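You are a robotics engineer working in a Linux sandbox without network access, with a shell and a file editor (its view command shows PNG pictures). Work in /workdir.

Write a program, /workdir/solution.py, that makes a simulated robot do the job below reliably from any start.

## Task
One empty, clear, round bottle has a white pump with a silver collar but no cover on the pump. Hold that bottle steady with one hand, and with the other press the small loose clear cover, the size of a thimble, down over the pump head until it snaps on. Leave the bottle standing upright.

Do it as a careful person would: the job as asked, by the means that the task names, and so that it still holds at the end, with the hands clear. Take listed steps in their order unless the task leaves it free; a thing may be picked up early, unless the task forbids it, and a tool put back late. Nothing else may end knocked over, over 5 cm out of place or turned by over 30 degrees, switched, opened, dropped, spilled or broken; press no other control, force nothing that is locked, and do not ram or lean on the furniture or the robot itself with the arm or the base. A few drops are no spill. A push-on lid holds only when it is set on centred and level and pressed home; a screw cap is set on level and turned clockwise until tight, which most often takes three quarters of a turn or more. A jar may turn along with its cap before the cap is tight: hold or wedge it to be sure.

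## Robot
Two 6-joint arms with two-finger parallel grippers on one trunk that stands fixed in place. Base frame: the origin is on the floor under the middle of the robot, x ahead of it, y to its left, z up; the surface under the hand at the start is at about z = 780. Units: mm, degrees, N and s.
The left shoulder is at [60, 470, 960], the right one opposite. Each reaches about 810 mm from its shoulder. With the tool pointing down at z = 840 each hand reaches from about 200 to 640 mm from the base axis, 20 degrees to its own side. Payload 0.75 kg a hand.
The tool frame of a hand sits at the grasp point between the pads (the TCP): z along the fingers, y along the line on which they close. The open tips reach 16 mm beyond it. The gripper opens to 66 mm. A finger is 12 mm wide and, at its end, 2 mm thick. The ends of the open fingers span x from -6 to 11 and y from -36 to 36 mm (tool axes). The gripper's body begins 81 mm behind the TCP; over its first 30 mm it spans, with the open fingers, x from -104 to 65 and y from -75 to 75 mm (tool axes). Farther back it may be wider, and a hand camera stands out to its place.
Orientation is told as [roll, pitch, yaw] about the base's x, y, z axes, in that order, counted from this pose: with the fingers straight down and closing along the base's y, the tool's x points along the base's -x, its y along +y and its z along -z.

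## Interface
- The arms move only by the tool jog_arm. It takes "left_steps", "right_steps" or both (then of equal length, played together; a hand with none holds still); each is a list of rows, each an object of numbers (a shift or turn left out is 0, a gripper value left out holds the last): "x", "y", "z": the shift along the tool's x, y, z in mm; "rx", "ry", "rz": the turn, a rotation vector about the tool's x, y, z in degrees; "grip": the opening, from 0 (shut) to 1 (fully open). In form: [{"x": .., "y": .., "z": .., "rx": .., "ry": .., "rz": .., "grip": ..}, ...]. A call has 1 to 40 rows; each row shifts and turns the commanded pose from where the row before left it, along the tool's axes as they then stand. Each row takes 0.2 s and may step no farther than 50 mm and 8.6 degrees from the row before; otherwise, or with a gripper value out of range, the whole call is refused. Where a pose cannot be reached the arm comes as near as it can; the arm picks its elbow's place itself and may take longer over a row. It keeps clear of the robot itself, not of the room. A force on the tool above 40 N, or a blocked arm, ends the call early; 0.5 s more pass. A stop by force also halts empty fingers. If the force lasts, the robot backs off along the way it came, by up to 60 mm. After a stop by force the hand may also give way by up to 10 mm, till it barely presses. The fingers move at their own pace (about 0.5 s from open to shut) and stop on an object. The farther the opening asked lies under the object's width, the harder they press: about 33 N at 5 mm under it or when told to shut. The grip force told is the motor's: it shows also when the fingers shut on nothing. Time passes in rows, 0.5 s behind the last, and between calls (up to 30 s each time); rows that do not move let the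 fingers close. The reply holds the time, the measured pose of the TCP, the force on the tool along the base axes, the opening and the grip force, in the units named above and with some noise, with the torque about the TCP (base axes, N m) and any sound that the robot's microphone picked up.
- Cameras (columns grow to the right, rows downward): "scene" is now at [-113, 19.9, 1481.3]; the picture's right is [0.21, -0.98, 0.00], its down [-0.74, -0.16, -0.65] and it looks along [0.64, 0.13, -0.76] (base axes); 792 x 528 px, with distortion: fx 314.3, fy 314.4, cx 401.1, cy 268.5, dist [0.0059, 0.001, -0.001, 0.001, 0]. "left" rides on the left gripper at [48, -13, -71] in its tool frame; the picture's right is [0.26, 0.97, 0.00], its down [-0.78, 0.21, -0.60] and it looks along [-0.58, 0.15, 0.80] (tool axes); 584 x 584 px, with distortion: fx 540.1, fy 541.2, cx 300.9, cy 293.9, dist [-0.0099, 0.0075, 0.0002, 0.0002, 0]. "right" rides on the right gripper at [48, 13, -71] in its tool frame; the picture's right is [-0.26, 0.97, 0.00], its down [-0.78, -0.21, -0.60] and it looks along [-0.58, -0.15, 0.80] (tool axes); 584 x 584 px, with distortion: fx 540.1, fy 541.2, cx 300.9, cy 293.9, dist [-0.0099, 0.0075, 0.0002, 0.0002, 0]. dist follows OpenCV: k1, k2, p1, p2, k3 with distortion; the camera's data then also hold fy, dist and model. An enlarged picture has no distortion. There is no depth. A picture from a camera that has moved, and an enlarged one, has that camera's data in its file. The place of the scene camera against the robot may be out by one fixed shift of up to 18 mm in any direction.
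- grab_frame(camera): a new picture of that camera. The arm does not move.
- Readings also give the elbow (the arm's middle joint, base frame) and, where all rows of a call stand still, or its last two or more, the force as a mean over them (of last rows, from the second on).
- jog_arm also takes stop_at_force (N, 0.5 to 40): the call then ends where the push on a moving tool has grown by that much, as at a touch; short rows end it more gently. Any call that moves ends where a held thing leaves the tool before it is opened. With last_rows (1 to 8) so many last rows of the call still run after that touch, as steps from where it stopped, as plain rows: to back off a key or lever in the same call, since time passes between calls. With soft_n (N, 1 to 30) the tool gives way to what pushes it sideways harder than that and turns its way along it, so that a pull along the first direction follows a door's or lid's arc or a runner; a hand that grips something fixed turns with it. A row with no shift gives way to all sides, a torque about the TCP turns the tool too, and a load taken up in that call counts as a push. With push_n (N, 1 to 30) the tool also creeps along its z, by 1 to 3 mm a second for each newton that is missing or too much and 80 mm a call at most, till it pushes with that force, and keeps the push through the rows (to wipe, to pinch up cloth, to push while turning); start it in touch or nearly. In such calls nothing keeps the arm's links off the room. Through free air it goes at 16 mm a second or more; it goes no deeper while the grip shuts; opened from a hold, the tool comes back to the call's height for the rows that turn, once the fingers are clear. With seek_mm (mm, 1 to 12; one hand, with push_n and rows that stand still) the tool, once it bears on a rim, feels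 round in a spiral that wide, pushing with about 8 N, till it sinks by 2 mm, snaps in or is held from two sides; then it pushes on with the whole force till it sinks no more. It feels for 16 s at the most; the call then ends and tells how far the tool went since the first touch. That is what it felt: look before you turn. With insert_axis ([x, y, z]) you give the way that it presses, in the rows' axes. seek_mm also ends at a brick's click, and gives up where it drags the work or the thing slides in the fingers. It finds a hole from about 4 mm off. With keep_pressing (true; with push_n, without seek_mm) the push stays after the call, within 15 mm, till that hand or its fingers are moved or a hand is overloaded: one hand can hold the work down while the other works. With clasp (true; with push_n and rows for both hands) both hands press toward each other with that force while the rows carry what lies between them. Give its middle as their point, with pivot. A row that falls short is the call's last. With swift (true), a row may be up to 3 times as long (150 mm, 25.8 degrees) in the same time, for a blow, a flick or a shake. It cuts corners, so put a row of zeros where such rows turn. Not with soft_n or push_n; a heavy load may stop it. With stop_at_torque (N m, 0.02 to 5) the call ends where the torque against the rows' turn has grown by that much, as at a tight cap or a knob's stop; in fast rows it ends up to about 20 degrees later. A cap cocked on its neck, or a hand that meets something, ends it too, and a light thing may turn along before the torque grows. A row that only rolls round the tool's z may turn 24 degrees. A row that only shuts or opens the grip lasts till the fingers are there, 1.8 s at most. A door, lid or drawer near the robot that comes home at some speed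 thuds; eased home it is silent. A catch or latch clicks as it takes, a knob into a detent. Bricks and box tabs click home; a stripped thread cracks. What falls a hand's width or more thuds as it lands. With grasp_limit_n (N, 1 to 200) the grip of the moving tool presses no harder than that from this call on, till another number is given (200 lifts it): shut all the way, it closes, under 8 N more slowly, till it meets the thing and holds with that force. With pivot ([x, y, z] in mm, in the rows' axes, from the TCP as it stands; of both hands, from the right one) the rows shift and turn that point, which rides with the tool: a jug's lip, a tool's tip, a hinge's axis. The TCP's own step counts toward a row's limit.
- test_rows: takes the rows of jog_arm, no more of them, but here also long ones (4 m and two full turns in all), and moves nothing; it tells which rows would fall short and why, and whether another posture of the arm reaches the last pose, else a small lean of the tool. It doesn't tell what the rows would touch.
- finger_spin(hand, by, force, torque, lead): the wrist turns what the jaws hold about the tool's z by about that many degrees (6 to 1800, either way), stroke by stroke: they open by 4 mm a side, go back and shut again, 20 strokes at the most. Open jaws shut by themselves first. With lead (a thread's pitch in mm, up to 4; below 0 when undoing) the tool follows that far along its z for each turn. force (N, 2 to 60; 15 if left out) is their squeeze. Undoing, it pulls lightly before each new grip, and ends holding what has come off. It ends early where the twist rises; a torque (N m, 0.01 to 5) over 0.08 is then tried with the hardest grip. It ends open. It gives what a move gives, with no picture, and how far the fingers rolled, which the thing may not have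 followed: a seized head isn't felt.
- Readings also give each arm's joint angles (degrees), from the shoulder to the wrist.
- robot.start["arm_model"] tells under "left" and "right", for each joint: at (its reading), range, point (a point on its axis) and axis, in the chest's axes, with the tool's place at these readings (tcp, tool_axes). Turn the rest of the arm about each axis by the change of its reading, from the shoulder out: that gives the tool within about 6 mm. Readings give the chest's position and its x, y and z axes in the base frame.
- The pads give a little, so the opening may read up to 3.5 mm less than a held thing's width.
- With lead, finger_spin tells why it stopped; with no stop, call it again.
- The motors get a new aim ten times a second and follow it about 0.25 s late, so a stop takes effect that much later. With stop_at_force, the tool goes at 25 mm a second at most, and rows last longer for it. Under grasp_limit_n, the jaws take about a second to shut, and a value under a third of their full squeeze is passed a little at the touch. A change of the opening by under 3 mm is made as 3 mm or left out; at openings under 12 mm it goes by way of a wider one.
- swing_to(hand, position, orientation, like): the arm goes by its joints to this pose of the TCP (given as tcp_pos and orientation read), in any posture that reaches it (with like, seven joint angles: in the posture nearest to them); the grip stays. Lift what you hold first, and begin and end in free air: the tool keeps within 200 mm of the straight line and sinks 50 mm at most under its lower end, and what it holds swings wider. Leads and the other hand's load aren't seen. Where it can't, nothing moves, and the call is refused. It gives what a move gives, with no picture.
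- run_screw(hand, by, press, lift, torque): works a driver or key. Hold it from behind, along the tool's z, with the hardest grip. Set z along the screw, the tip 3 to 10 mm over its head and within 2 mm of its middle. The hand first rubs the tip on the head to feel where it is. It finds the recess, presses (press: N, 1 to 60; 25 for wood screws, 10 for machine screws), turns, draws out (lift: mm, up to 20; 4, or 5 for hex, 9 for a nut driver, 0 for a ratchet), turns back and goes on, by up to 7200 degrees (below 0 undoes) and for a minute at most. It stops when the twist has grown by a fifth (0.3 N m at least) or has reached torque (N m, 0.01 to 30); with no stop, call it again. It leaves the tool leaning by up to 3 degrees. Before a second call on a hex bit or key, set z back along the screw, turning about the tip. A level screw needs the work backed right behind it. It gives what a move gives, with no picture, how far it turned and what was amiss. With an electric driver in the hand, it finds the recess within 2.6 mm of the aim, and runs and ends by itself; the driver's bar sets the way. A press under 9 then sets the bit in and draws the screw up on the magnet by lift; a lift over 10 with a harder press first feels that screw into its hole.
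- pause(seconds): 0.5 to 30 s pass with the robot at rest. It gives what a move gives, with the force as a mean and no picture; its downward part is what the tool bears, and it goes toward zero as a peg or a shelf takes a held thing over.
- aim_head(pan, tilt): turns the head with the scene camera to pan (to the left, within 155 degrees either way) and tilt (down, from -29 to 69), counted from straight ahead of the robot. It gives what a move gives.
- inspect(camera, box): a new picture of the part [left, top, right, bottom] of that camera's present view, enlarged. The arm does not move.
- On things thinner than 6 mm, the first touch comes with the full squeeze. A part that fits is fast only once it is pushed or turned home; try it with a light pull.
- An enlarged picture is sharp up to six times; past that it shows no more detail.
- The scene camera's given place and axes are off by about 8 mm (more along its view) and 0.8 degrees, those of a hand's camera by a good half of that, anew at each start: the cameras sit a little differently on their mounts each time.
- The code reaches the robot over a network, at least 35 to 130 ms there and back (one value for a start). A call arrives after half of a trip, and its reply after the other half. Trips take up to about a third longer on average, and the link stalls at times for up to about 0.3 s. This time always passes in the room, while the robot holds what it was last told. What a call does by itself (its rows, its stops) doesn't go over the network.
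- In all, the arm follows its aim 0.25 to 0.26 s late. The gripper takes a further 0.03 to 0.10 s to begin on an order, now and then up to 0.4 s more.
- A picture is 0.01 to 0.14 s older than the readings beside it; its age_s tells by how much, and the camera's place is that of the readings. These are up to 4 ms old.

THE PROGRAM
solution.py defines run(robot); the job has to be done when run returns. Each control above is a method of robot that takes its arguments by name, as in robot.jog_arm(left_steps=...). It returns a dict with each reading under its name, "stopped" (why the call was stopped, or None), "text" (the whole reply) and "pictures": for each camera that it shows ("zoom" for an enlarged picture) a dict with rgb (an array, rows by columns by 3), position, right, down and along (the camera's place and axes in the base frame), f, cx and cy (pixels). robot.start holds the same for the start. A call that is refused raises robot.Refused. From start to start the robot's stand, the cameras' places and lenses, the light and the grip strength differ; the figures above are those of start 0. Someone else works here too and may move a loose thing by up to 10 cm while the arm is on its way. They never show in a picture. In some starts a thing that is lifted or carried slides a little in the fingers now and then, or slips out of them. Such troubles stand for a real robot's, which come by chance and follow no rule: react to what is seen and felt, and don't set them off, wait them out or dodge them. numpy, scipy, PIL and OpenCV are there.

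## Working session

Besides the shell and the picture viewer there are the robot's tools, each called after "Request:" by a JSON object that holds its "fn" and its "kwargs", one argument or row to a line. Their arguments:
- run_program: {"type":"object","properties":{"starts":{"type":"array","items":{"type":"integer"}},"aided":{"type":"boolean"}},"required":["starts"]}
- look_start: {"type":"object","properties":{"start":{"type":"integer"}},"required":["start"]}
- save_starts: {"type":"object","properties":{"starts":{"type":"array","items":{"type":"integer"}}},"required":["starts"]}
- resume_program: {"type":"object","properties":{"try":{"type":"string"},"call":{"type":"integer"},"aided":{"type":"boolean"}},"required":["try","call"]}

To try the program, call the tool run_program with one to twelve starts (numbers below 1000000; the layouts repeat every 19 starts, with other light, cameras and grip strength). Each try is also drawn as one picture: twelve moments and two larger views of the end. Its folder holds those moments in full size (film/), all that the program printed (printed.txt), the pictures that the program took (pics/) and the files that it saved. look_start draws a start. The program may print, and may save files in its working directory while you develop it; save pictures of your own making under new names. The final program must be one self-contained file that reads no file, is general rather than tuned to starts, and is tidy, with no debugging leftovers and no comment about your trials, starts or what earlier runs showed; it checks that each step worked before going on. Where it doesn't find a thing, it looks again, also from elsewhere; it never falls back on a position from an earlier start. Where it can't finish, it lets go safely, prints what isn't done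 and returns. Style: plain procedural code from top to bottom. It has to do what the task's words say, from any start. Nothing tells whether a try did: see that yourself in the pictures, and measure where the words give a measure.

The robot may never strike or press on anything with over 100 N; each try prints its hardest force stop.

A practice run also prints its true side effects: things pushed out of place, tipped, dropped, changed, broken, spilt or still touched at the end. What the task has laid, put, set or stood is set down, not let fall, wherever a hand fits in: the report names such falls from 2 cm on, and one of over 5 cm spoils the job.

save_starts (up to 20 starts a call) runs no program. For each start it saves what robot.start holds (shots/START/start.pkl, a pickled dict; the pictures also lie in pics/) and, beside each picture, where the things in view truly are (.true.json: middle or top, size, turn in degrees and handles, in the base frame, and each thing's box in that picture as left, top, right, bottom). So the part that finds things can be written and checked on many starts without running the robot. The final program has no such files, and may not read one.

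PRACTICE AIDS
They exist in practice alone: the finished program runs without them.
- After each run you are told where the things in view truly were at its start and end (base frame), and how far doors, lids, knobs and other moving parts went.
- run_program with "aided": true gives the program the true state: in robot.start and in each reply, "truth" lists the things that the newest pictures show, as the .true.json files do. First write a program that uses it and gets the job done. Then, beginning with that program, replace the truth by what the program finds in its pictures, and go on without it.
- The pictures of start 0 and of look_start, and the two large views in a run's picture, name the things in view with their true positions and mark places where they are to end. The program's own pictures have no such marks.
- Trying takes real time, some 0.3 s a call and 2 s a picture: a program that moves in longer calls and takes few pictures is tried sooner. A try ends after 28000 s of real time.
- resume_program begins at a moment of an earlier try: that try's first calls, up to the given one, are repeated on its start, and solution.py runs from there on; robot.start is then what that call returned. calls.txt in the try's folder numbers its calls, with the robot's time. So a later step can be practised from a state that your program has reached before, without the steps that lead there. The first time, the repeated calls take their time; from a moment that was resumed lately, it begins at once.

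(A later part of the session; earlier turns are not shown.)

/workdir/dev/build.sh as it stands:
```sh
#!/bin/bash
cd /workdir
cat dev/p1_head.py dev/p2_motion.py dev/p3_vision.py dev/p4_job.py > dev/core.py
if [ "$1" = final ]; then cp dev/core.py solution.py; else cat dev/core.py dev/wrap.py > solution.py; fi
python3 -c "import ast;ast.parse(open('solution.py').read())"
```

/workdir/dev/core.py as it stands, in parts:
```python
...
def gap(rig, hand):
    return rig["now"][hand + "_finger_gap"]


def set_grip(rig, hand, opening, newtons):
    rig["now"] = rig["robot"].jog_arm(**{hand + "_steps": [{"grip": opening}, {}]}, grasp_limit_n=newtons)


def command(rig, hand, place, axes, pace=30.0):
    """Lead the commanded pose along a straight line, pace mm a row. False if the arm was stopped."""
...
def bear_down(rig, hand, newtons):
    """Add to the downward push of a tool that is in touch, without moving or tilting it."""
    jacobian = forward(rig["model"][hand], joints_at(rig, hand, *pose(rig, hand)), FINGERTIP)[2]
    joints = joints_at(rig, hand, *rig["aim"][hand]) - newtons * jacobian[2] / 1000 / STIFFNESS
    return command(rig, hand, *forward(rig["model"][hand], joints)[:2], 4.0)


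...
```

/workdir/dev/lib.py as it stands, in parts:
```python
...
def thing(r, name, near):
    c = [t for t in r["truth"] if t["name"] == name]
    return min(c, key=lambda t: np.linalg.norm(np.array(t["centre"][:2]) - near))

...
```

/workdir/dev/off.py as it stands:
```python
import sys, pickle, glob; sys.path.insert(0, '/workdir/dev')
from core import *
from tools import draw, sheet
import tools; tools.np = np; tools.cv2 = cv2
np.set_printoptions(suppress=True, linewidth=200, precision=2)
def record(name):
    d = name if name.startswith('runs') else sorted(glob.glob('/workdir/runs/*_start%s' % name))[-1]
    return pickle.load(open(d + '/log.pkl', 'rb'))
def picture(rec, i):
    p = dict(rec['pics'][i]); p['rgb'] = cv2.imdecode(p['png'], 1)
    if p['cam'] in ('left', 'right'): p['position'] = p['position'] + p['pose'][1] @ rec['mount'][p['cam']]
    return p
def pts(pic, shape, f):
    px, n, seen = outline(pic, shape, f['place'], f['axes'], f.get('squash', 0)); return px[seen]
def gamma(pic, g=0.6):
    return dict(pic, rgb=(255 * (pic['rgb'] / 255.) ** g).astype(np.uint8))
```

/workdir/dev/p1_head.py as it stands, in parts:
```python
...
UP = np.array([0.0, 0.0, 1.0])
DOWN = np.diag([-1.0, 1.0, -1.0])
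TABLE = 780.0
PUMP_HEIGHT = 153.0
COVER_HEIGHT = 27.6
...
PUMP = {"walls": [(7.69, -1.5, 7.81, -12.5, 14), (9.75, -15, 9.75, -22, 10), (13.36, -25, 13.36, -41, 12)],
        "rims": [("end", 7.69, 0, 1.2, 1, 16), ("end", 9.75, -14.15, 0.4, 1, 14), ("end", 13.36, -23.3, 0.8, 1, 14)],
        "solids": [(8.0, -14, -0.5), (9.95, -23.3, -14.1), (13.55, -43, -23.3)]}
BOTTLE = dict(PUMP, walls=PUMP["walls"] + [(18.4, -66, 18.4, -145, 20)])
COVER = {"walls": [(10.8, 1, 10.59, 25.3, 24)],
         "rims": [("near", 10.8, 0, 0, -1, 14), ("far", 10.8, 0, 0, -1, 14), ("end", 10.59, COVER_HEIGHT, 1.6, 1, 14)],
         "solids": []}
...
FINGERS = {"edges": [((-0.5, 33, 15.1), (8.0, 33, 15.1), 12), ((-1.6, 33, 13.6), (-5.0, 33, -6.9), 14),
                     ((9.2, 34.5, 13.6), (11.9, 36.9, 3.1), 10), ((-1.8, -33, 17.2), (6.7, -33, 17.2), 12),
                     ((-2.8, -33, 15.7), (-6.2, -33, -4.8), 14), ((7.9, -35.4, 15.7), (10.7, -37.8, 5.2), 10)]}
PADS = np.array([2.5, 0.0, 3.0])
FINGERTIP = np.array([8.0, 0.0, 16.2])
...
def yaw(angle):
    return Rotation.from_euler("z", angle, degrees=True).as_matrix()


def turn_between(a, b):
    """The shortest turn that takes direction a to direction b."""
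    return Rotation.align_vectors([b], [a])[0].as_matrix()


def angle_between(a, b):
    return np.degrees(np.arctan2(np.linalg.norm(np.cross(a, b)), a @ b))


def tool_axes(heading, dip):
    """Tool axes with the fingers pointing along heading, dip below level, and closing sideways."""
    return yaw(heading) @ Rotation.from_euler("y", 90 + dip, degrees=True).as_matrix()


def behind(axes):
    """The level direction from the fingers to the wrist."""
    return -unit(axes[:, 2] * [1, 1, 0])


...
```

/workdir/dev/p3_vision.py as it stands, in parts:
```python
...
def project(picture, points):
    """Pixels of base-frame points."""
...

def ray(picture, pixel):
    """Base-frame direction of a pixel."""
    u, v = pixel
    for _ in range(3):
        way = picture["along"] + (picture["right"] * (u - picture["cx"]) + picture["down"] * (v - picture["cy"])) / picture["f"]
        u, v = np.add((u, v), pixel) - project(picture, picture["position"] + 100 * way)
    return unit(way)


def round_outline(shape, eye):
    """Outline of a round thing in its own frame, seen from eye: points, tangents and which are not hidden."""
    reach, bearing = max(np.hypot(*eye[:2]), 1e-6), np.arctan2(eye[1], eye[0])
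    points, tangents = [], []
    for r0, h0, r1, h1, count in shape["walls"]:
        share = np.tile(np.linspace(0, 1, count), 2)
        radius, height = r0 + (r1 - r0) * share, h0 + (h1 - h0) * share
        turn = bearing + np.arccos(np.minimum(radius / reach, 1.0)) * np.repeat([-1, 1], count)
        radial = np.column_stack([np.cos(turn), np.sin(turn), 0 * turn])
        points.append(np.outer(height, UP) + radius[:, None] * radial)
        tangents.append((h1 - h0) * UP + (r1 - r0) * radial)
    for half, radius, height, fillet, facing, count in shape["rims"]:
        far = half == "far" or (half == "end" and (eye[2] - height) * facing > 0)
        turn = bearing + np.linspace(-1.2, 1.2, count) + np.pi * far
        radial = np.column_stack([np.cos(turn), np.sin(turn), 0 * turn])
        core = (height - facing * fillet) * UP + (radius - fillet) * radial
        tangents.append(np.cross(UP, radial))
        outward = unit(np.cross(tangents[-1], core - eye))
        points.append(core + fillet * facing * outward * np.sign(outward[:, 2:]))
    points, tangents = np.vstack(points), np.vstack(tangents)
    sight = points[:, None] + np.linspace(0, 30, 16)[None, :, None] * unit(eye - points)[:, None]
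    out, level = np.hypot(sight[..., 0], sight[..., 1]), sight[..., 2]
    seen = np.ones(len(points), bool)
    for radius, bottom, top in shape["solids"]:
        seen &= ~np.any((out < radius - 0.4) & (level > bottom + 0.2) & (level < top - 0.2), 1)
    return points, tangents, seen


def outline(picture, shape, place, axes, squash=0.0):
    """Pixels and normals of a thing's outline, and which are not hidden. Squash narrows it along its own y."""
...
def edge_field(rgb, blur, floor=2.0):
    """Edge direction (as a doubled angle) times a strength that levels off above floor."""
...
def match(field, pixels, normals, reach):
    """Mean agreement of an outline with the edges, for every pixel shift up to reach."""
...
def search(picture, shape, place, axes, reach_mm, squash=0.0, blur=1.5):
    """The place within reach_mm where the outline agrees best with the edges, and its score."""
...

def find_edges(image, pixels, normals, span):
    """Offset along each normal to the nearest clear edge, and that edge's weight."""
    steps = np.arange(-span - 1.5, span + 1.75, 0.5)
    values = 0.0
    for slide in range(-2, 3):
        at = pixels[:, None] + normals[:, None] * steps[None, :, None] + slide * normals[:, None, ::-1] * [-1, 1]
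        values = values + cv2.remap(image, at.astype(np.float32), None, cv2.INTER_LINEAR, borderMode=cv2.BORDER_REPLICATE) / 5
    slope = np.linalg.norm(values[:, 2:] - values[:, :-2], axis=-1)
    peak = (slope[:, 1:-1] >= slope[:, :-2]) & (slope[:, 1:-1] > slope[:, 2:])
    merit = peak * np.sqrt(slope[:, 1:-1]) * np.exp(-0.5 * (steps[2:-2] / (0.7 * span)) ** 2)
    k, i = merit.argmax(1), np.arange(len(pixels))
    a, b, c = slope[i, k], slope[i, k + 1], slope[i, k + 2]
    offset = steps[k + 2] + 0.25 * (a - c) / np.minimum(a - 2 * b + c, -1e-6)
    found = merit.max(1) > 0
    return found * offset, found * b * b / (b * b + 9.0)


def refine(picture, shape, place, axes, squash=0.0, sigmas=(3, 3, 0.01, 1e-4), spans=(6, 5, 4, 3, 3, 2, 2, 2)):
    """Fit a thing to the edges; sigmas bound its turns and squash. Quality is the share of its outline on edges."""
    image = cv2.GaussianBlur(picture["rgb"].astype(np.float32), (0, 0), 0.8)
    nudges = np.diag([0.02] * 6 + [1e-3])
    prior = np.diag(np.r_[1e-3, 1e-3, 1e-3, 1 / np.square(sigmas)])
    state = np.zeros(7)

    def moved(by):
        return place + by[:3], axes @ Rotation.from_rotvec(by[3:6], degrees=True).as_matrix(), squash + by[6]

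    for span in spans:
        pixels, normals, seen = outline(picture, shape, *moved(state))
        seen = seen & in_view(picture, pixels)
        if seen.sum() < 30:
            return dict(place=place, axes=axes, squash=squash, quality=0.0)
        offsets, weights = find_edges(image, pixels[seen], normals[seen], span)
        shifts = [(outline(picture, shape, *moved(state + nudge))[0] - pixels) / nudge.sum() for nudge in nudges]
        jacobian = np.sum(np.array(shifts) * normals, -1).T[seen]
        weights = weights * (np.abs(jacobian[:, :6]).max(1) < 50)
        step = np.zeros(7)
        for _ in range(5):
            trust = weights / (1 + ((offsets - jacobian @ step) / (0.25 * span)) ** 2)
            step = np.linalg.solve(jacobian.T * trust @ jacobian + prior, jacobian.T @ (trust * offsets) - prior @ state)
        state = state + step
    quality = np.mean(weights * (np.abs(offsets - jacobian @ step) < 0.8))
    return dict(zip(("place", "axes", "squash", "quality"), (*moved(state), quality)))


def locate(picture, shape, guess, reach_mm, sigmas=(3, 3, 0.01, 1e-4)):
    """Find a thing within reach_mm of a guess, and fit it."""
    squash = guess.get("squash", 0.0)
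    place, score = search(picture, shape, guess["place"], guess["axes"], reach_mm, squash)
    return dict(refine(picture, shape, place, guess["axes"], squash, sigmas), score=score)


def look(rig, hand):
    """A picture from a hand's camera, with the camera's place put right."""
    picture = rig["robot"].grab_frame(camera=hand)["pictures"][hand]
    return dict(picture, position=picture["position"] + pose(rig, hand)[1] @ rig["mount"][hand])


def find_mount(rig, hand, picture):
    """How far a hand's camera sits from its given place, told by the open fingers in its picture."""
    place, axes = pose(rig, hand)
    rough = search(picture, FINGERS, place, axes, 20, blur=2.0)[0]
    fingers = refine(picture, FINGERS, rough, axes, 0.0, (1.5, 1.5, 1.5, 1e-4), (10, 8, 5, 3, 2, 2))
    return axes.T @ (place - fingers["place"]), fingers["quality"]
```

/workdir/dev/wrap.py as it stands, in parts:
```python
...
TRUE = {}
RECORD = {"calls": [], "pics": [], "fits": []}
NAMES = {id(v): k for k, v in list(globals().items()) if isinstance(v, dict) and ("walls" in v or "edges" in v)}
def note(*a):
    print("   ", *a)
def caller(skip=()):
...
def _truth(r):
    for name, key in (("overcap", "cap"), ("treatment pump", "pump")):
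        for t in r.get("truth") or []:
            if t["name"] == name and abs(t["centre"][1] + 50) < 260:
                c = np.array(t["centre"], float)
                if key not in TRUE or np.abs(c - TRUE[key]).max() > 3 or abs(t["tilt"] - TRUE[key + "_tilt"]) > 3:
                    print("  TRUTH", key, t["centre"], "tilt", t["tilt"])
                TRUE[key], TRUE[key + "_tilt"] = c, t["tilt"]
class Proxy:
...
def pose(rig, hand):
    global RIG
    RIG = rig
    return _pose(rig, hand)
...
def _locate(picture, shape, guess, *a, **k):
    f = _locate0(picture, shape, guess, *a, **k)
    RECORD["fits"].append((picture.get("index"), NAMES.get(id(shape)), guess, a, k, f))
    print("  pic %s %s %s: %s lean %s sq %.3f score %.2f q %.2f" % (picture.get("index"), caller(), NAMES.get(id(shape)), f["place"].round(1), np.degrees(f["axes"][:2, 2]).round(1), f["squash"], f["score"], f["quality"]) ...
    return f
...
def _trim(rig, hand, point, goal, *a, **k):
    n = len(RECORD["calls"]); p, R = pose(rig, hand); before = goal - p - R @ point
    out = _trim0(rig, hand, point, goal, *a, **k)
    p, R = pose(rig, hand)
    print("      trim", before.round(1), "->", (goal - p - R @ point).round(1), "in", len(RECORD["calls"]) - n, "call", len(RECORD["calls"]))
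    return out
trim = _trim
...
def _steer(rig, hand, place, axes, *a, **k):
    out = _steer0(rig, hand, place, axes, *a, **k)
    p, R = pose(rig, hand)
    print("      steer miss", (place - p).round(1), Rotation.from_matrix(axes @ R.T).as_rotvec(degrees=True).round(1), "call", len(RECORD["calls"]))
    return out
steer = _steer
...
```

View /tmp/m.png

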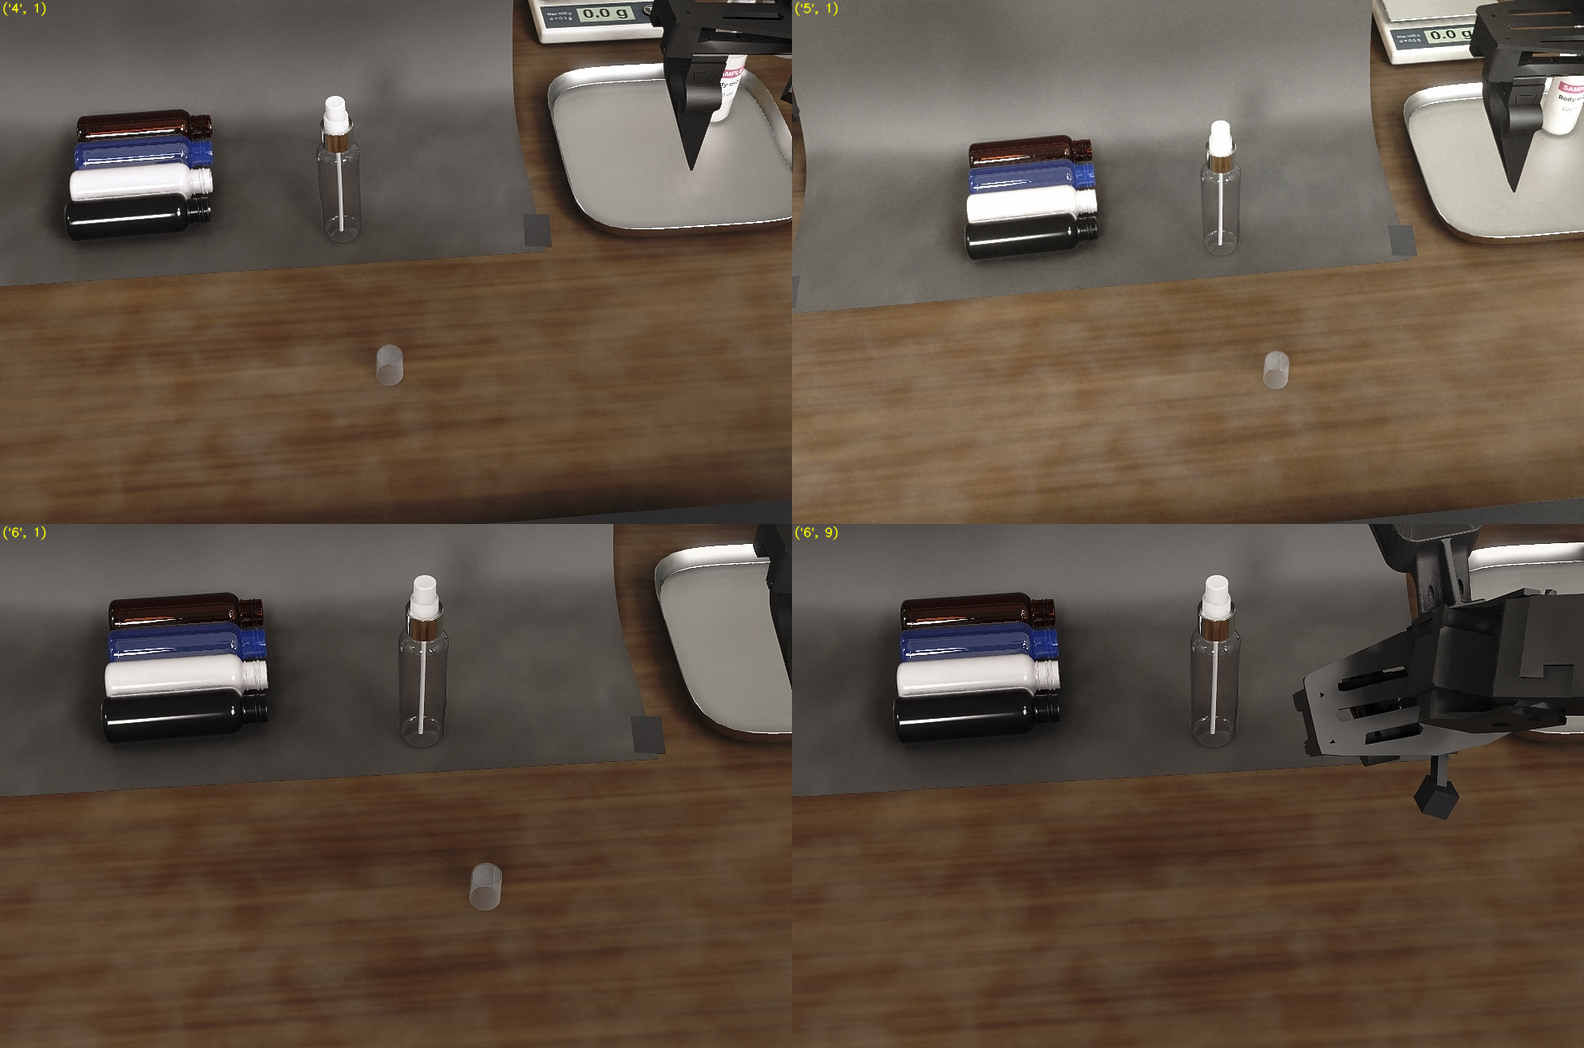

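```bash
cd /workdir && python3 - <<'EOF'
s=open('dev/p3_vision.py').read()
a=s.index('def ray('); b=s.index('def round_outline')
s=s[:a]+'''def on_level(picture, pixel, height):
    """Where a pixel's line of sight comes to a height."""
    u, v = pixel
    for _ in range(3):
        way = picture["along"] + (picture["right"] * (u - picture["cx"]) + picture["down"] * (v - picture["cy"])) / picture["f"]
        u, v = np.add((u, v), pixel) - project(picture, picture["position"] + 100 * way)
    return picture["position"] + way * (height - picture["position"][2]) / min(way[2], -1e-3)


'''+s[b:]
a=s.index('def find_edges(')
s=s[:a]+'''def scan(picture, shape, height, axes, tile=24):
    """The places in the whole picture, at one height, where the outline agrees best with the edges; best first."""
    field = edge_field(picture["rgb"], 1.0)
    found = []
    for v in range(tile, picture["rgb"].shape[0] + tile, 2 * tile):
        for u in range(tile, picture["rgb"].shape[1] + tile, 2 * tile):
            middle = on_level(picture, (u, v), height)
            if np.linalg.norm(middle[:2]) < 1000:
                pixels, normals, seen = outline(picture, shape, middle, axes)
                score = match(field, pixels[seen], normals[seen], tile)
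                dv, du = np.unravel_index(score.argmax(), score.shape)
                found.append((score.max(), on_level(picture, (u + du - tile, v + dv - tile), height)))
    best = []
    for score, place in sorted(found, key=lambda item: -item[0]):
        if len(best) < 6 and all(np.linalg.norm(place - other) > 20 for _, other in best):
            best.append((score, place))
    return best


'''+s[a:]
a=s.index('def refine('); b=s.index('def locate(')
r=s[a:b].replace('sigmas=(3, 3, 0.01, 1e-4)','sigmas=(30, 3, 1e-4)').replace('np.diag(np.r_[1e-3, 1e-3, 1e-3, 1 / np.square(sigmas)])','np.diag(1 / np.repeat(sigmas, (3, 3, 1)) ** 2)').replace('sigmas bound its turns and squash','sigmas bound its shift, turn and squash')
s=s[:a]+r+s[b:]
s=s.replace('sigmas=(3, 3, 0.01, 1e-4)','sigmas=(30, 3, 1e-4)').replace('(1.5, 1.5, 1.5, 1e-4)','(30, 1.5, 1e-4)')
open('dev/p3_vision.py','w').write(s)
EOF
dev/build.sh; cat > dev/t_scan.py <<'EOF'
import sys,time; sys.path.insert(0,'/workdir/dev')
from off import *
for s in sys.argv[1:]:
    rec=record(s)
    for i,p in enumerate(rec['pics']):
        if p['cam']!='zoom': continue
        pic=picture(rec,i); t=time.time()
        for name,shape,h,true in (('cap',COVER,780,p['true']['cap']),('pump',PUMP,933,p['true']['pump'])):
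            if true[2]>900: continue
            c=scan(pic,shape,h,np.eye(3))
            out=[]
            for sc,pl in c[:4]:
                f=refine(pic,BOTTLE if name=='pump' else COVER,pl,np.eye(3),0,(5,1,1e-4),(2,2,2))
                out.append('%s %.2f/%.2f'%((pl-true)[:2].round(),sc,f['quality']))
            print(s,i,name,' | '.join(out))
EOF
time python3 dev/t_scan.py 4 5 6
```

```text
4 1 cap [23. 15.] 0.90/0.91 | [336.  45.] 0.68/0.31 | [ 373. -380.] 0.56/0.48 | [217.  37.] 0.55/0.68
4 1 pump [31. 15.] 0.79/0.80 | [ -30. -291.] 0.62/0.31 | [-224.  -11.] 0.56/0.34 | [  37. -156.] 0.52/0.35
4 9 pump [34. 15.] 0.79/0.80 | [  59. -139.] 0.65/0.32 | [-38.  22.] 0.53/0.30 | [  44. -159.] 0.53/0.40
5 1 cap [  5. -16.] 0.92/0.94 | [306.   1.] 0.80/0.46 | [ 306. -375.] 0.65/0.43 | [ 348. -314.] 0.61/0.38
5 1 pump [ 10. -12.] 0.81/0.62 | [-33. 105.] 0.58/0.37 | [-237.  -26.] 0.57/0.20 | [-52.   4.] 0.57/0.30
5 9 pump [ 10. -12.] 0.80/0.72 | [  -2. -158.] 0.61/0.31 | [  18. -187.] 0.59/0.36 | [-65.   6.] 0.57/0.33
6 1 cap [-11.  -5.] 0.95/0.79 | [290.   8.] 0.72/0.65 | [249. 151.] 0.62/0.50 | [212.  26.] 0.54/0.70
6 1 pump [-14.  -7.] 0.88/0.83 | [-263.  -17.] 0.54/0.30 | [-56. 110.] 0.52/0.35 | [-56.  -4.] 0.45/0.46
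6 9 pump [-14.  -7.] 0.87/0.81 | [  13. -178.] 0.60/0.42 | [-56. 110.] 0.52/0.34 | [-77.   8.] 0.46/0.31
real	0m4.409s
user	0m4.209s
sys	0m0.214s
```

```bash
cd /workdir && python3 - <<'EOF'
s=open('dev/p3_vision.py').read()
a=s.index('def look(')
s=s[:a]+'''def camera_axes(picture):
    return np.column_stack([picture["right"], picture["down"], picture["along"]])


def look(rig, hand):
    """A picture from a hand's camera, with the camera's place put right and the tool's pose that goes with it."""
    picture = rig["robot"].grab_frame(camera=hand)["pictures"][hand]
    mount = rig["mount"][hand]
    axes = camera_axes(picture) @ mount["axes"].T
    place = picture["position"] - axes @ mount["given"]
    return dict(picture, position=place + axes @ mount["true"], tool=(place, axes))


def find_mount(rig, hand, picture):
    """How a camera sits on its hand: as given, and as the open fingers in its picture tell."""
    place, axes = pose(rig, hand)
    rough = search(picture, FINGERS, place, axes, 20, blur=2.0)[0]
    fingers = refine(picture, FINGERS, rough, axes, 0.0, (30, 1.5, 1e-4), (10, 8, 5, 3, 2, 2))
    return {"axes": axes.T @ camera_axes(picture), "given": axes.T @ (picture["position"] - place),
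            "true": axes.T @ (picture["position"] - fingers["place"]), "quality": fingers["quality"]}


def into_tool(thing, tool):
    return dict(thing, place=tool[1].T @ (thing["place"] - tool[0]), axes=tool[1].T @ thing["axes"])


def out_of_tool(thing, tool):
    return dict(thing, place=tool[0] + tool[1] @ thing["place"], axes=tool[1] @ thing["axes"])


'''
open('dev/p3_vision.py','w').write(s)
s=open('dev/wrap.py').read()
s=s.replace('''def note(*a):
    print("   ", *a)''','''TRACE = open("trace.txt", "w")
_print = print
def print(*a):
    _print(*a); _print(*a, file=TRACE, flush=True)
def trace(*a):
    _print(*a, file=TRACE, flush=True)
def note(*a):
    trace("   ", *a)
def true_off():
    return (yaw(-42) @ (TRUE["cap"] - TRUE["pump"] - 93.7 * UP)).round(1) if "cap" in TRUE else None''')
s=s.replace('print("  TRUTH"','trace("  TRUTH"').replace('    print("  pic','    trace("  pic').replace('print("      trim','trace("      trim').replace('print("      steer','trace("      steer')
s=s.replace('''                TRUE[key], TRUE[key + "_tilt"] = c''','''                if key in TRUE and np.abs(c - TRUE[key]).max() > 12 and c[2] < (800 if key == "cap" else 2000):
                    print("  MOVED", key, TRUE[key], "->", c, "tilt", t["tilt"], "call", len(RECORD["calls"]) + 1)
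                TRUE[key], TRUE[key + "_tilt"] = c''')
s=s.replace('''    RECORD["fits"].append((picture.get("index"), NAMES.get(id(shape)), guess, a, k, f))''','''    RECORD["fits"].append((picture.get("index"), NAMES.get(id(shape)), guess, a, k, f))
    if picture.get("index") is not None: RECORD["pics"][picture["index"]].update(used=picture["position"], tool=picture.get("tool"))''')
open('dev/wrap.py','w').write(s)
s=open('dev/off.py').read()
s=s.replace("    if p['cam'] in ('left', 'right'): p['position'] = p['position'] + p['pose'][1] @ rec['mount'][p['cam']]\n","""    if p['cam'] in ('left', 'right'):
        m = rec['mount'][p['cam']]
        if isinstance(m, dict):
            axes = camera_axes(p) @ m['axes'].T; place = p['position'] - axes @ m['given']
            p.update(position=place + axes @ m['true'], tool=(place, axes))
        else: p['position'] = p['position'] + p['pose'][1] @ m
""")
open('dev/off.py','w').write(s)
EOF
cat > dev/p4_job.py <<'EOF'
# ---------------------------------------------------------------- the job

def park(rig, hand):
    command(rig, hand, np.array([300.0, 270.0 if hand == "left" else -270.0, 1060.0]), DOWN)


def zoom_on(rig, point, spread=0.36):
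    """An enlarged scene picture round a point; spread is half its width over its distance."""
    way = point - rig["robot"].start["pictures"]["scene"]["position"]
    pan, tilt = np.degrees([np.arctan2(way[1], way[0]), np.arctan2(-way[2], np.hypot(*way[:2]))])
    rig["now"] = rig["robot"].aim_head(pan=float(pan), tilt=float(min(tilt, 68)))
    picture = rig["robot"].grab_frame(camera="scene")["pictures"]["scene"]
    middle, half = project(picture, point), picture["f"] * spread * np.array([1, 2 / 3])
    box = np.clip([middle - half, middle + half], 0, picture["rgb"].shape[1::-1])
    return rig["robot"].inspect(camera="scene", box=box.astype(int).ravel().tolist())["pictures"]["zoom"]


def best_in(picture, rough_shape, shape, height, keep):
    best = (0.0, None)
    for score, place in scan(picture, rough_shape, height, np.eye(3)):
        if keep(place):
            merit = (score + refine(picture, shape, place, np.eye(3), 0.0, (5, 1, 1e-4), (2, 2, 2))["quality"]) / 2
            best = max(best, (merit, place), key=lambda item: item[0])
    note("scene", best)
    return best[1] if best[0] > 0.6 else None


def survey(rig):
    picture = zoom_on(rig, np.array([440.0, -20.0, 820.0]))
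    top = best_in(picture, PUMP, BOTTLE, TABLE + PUMP_HEIGHT, lambda place: True)
    behind_pump = on_level(picture, project(picture, top - 20 * UP), TABLE)
    spot = best_in(picture, COVER, COVER, TABLE, lambda place: np.linalg.norm(place - behind_pump) > 50)
    return spot, top


def bearing(hand, point):
    return np.degrees(np.arctan2(point[1] - (470 if hand == "left" else -470), point[0] - 60))


def pick_cover(rig, spot):
    heading = bearing("right", spot) - 35
    grasp = tool_axes(heading, 48)
    back = behind(grasp)
    set_grip(rig, "right", 1.0, 12)
    command(rig, "right", spot + 70 * back + 110 * UP, grasp)
    cover = {"place": spot, "axes": yaw(heading)}
    for reach, away, above in ((60, 45, 31), (12, 15, 14), (8, 0, 0), (6, None, None)):
        cover = locate(look(rig, "right"), COVER, cover, reach)
        if cover["quality"] < 0.6:
            command(rig, "right", pose(rig, "right")[0] + 100 * UP, grasp)
            return None
        level = turn_between(UP, cover["axes"][:, 2])
        if away is not None:
            steer(rig, "right", cover["place"] + level @ ((19 + above) * UP + away * back - grasp @ PADS), level @ grasp)
    trim(rig, "right", PADS, cover["place"] + 19 * cover["axes"][:, 2], 1.0, 2.0)
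    set_grip(rig, "right", 0.0, 12)
    picture = look(rig, "right")
    cover = locate(picture, COVER, dict(cover, squash=squash_at(rig)), 4, (30, 3, 0.02))
    held = into_tool(cover, picture["tool"])
    note("held", held["place"].round(1), held["axes"][:, 2].round(3), gap(rig, "right"))
    place, axes = pose(rig, "right")
    steer(rig, "right", place + 25 * UP, axes)
    return held


def squash_at(rig):
    return float(np.clip((21.1 - gap(rig, "right")) / 21.6, 0, 0.2))


def see_held(rig, picture, held):
    guess = dict(out_of_tool(held, picture["tool"]), squash=squash_at(rig))
    still = refine(picture, COVER, guess["place"], guess["axes"], guess["squash"], (0.02, 0.1, 0.01), (2, 2))
    tries = [locate(picture, COVER, dict(guess, axes=guess["axes"] @ Rotation.from_euler("y", tilt, degrees=True).as_matrix()), 7, (30, 4, 0.01))
             for tilt in (0, -8, 8)]
    moved = max(tries, key=lambda fit: fit["quality"])
    cover = into_tool(moved, picture["tool"]) if moved["quality"] > still["quality"] + 0.12 else held
    other = into_tool(moved, picture["tool"])
    note("held", cover["place"].round(1), cover["axes"][:, 2].round(3), gap(rig, "right"), "still %.2f moved %.2f" % (still["quality"], moved["quality"]), other["place"].round(1), other["axes"][:, 2].round(3))
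    if cover is not held:
        print("SLID", (cover["place"] - held["place"]).round(1), round(angle_between(cover["axes"][:, 2], held["axes"][:, 2]), 1), "still %.2f moved %.2f" % (still["quality"], moved["quality"]), "pic", picture["index"])
    return cover


def hold_bottle(rig, top):
    heading = bearing("left", top) + 15
    grasp = tool_axes(heading, 3)
    back = behind(grasp)
    command(rig, "left", top + 140 * back + 20 * UP, tool_axes(heading + 8, 20))
    command(rig, "left", top + 100 * back - 55 * UP, grasp)
    bottle = {"place": top, "axes": yaw(heading)}
    for reach, away in ((60, 45), (12, 12), (8, 0), (6, None)):
        bottle = locate(look(rig, "left"), BOTTLE, bottle, reach)
        if bottle["quality"] < 0.55:
            command(rig, "left", top + 100 * back - 55 * UP, grasp)
            command(rig, "left", top + 140 * back + 20 * UP, tool_axes(heading + 8, 20))
            return None
        level = turn_between(UP, bottle["axes"][:, 2])
        if away is not None:
            steer(rig, "left", bottle["place"] + level @ (-74 * UP + away * back - grasp @ PADS), level @ grasp)
    trim(rig, "left", PADS, bottle["place"] - 74 * bottle["axes"][:, 2], 1.2, 5.0)
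    set_grip(rig, "left", 0.0, 15)
    locate(look(rig, "left"), BOTTLE, bottle, 5)
    return bottle


def set_cover(rig, held, top):
    heading = bearing("right", top)
    grasp = tool_axes(heading, 48)
    back = behind(grasp)
    command(rig, "right", top + 55 * back + 30 * UP - grasp @ held["place"], grasp)
    pump = {"place": top, "axes": yaw(heading)}
    for reach, away, above in ((40, 15, 18), (8, 0, 11)):
        picture = look(rig, "right")
        if gap(rig, "right") < 15:
            return None
        held, pump = see_held(rig, picture, held), locate(picture, PUMP, pump, reach)
        axes = pose(rig, "right")[1]
        axes = turn_between(axes @ held["axes"][:, 2], pump["axes"][:, 2]) @ axes
        steer(rig, "right", pump["place"] + above * pump["axes"][:, 2] + away * back - axes @ held["place"], axes)
    for above, sigma in ((4, 2), (-5, 2), (-12, 0.2), (-21, 0.2)):
        for _ in range(4):
            picture = look(rig, "right")
            if gap(rig, "right") < 15:
                return None
            held, pump = see_held(rig, picture, held), locate(picture, PUMP, pump, 3, (30, sigma, 1e-4))
            off = pump["axes"].T @ (out_of_tool(held, picture["tool"])["place"] - pump["place"])
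            note("off", off.round(1), "true", true_off())
            if above == 4 or np.hypot(*off[:2]) < 0.8 or above < -6:
                break
            trim(rig, "right", held["place"], pump["place"] + max(off[2], 4) * pump["axes"][:, 2])
        trim(rig, "right", held["place"], pump["place"] + above * pump["axes"][:, 2], tries=4 if above > 0 else 2)
    set_grip(rig, "right", 0.6, 12)
    picture = look(rig, "right")
    pump = locate(picture, PUMP, pump, 4, (30, 0.5, 1e-4))
    cover = locate(picture, COVER, dict(pump, place=pump["place"] - 22.3 * pump["axes"][:, 2]), 8)
    note("set", (pump["axes"].T @ (cover["place"] - pump["place"])).round(1), true_off())
    return pump


def press_cover(rig, pump):
    axis = pump["axes"][:, 2]
    crown = pump["place"] + (COVER_HEIGHT - 22.3) * axis
    axes = pose(rig, "right")[1]
    steer(rig, "right", crown + 24 * axis - axes @ FINGERTIP, axes)
    set_grip(rig, "right", 0.0, 12)
    steer(rig, "right", crown + 10 * axis - axes @ FINGERTIP, axes)
    look(rig, "right")
    trim(rig, "right", FINGERTIP, crown + 4 * axis, 0.8)
    trim(rig, "right", FINGERTIP, crown - 1 * axis, tries=1)
    rest = rig["aim"]["right"]
    snapped = False
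    for k in range(12):
        moving = bear_down(rig, "right", 4)
        place, tool = pose(rig, "right")
        note("press", 4 * k + 4, (place + tool @ FINGERTIP - crown).round(1), rig["now"]["right_force"])
        snapped = "snap" in rig["now"]["text"]
        if snapped or not moving or rig["now"]["right_force"][2] > 36:
            break
    print("press", 4 * k + 4, rig["now"]["right_force"])
    if moving:
        command(rig, "right", *rest, 10.0)
    steer(rig, "right", crown + 20 * axis - axes @ FINGERTIP, axes)
    return snapped


def run(robot):
    start = robot.start
    rig = {"robot": robot, "now": start, "model": {}, "aim": {}, "mount": {}}
    for hand in ("left", "right"):
        rig["model"][hand] = dict(start["arm_model"][hand], chest=start["chest position"])
        rig["aim"][hand] = pose(rig, hand)
        rig["mount"][hand] = find_mount(rig, hand, start["pictures"][hand])
    for attempt in range(3):
        park(rig, "left")
        park(rig, "right")
        spot, top = survey(rig)
        held = pick_cover(rig, spot)
        if held is not None:
            break
        print("cover not where it was")
    else:
        return
    held = see_held(rig, look(rig, "right"), held)
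    place, axes = pose(rig, "right")
    command(rig, "right", place + [0, -60, 145], axes)
    held = see_held(rig, look(rig, "right"), held)
    for attempt in range(3):
        if gap(rig, "right") < 15:
            park(rig, "right"); survey(rig)
            print("LOST"); return
        bottle = hold_bottle(rig, top)
        if bottle is not None:
            break
        print("bottle not where it was")
        park(rig, "left")
        spot, top = survey(rig)
    pump = set_cover(rig, held, bottle["place"])
    if pump is None:
        park(rig, "right"); survey(rig)
        print("LOST"); return
    snapped = press_cover(rig, pump)
    place, axes = pose(rig, "right")
    command(rig, "right", place + 50 * behind(axes), axes)
    set_grip(rig, "right", 1.0, 12)
    set_grip(rig, "left", 1.0, 15)
    place, axes = pose(rig, "left")
    command(rig, "left", place + 80 * behind(axes) + 10 * UP, axes)
    look(rig, "right")
    print("RESULT snapped", snapped)
EOF
dev/build.sh
```

```text
(no output)
```

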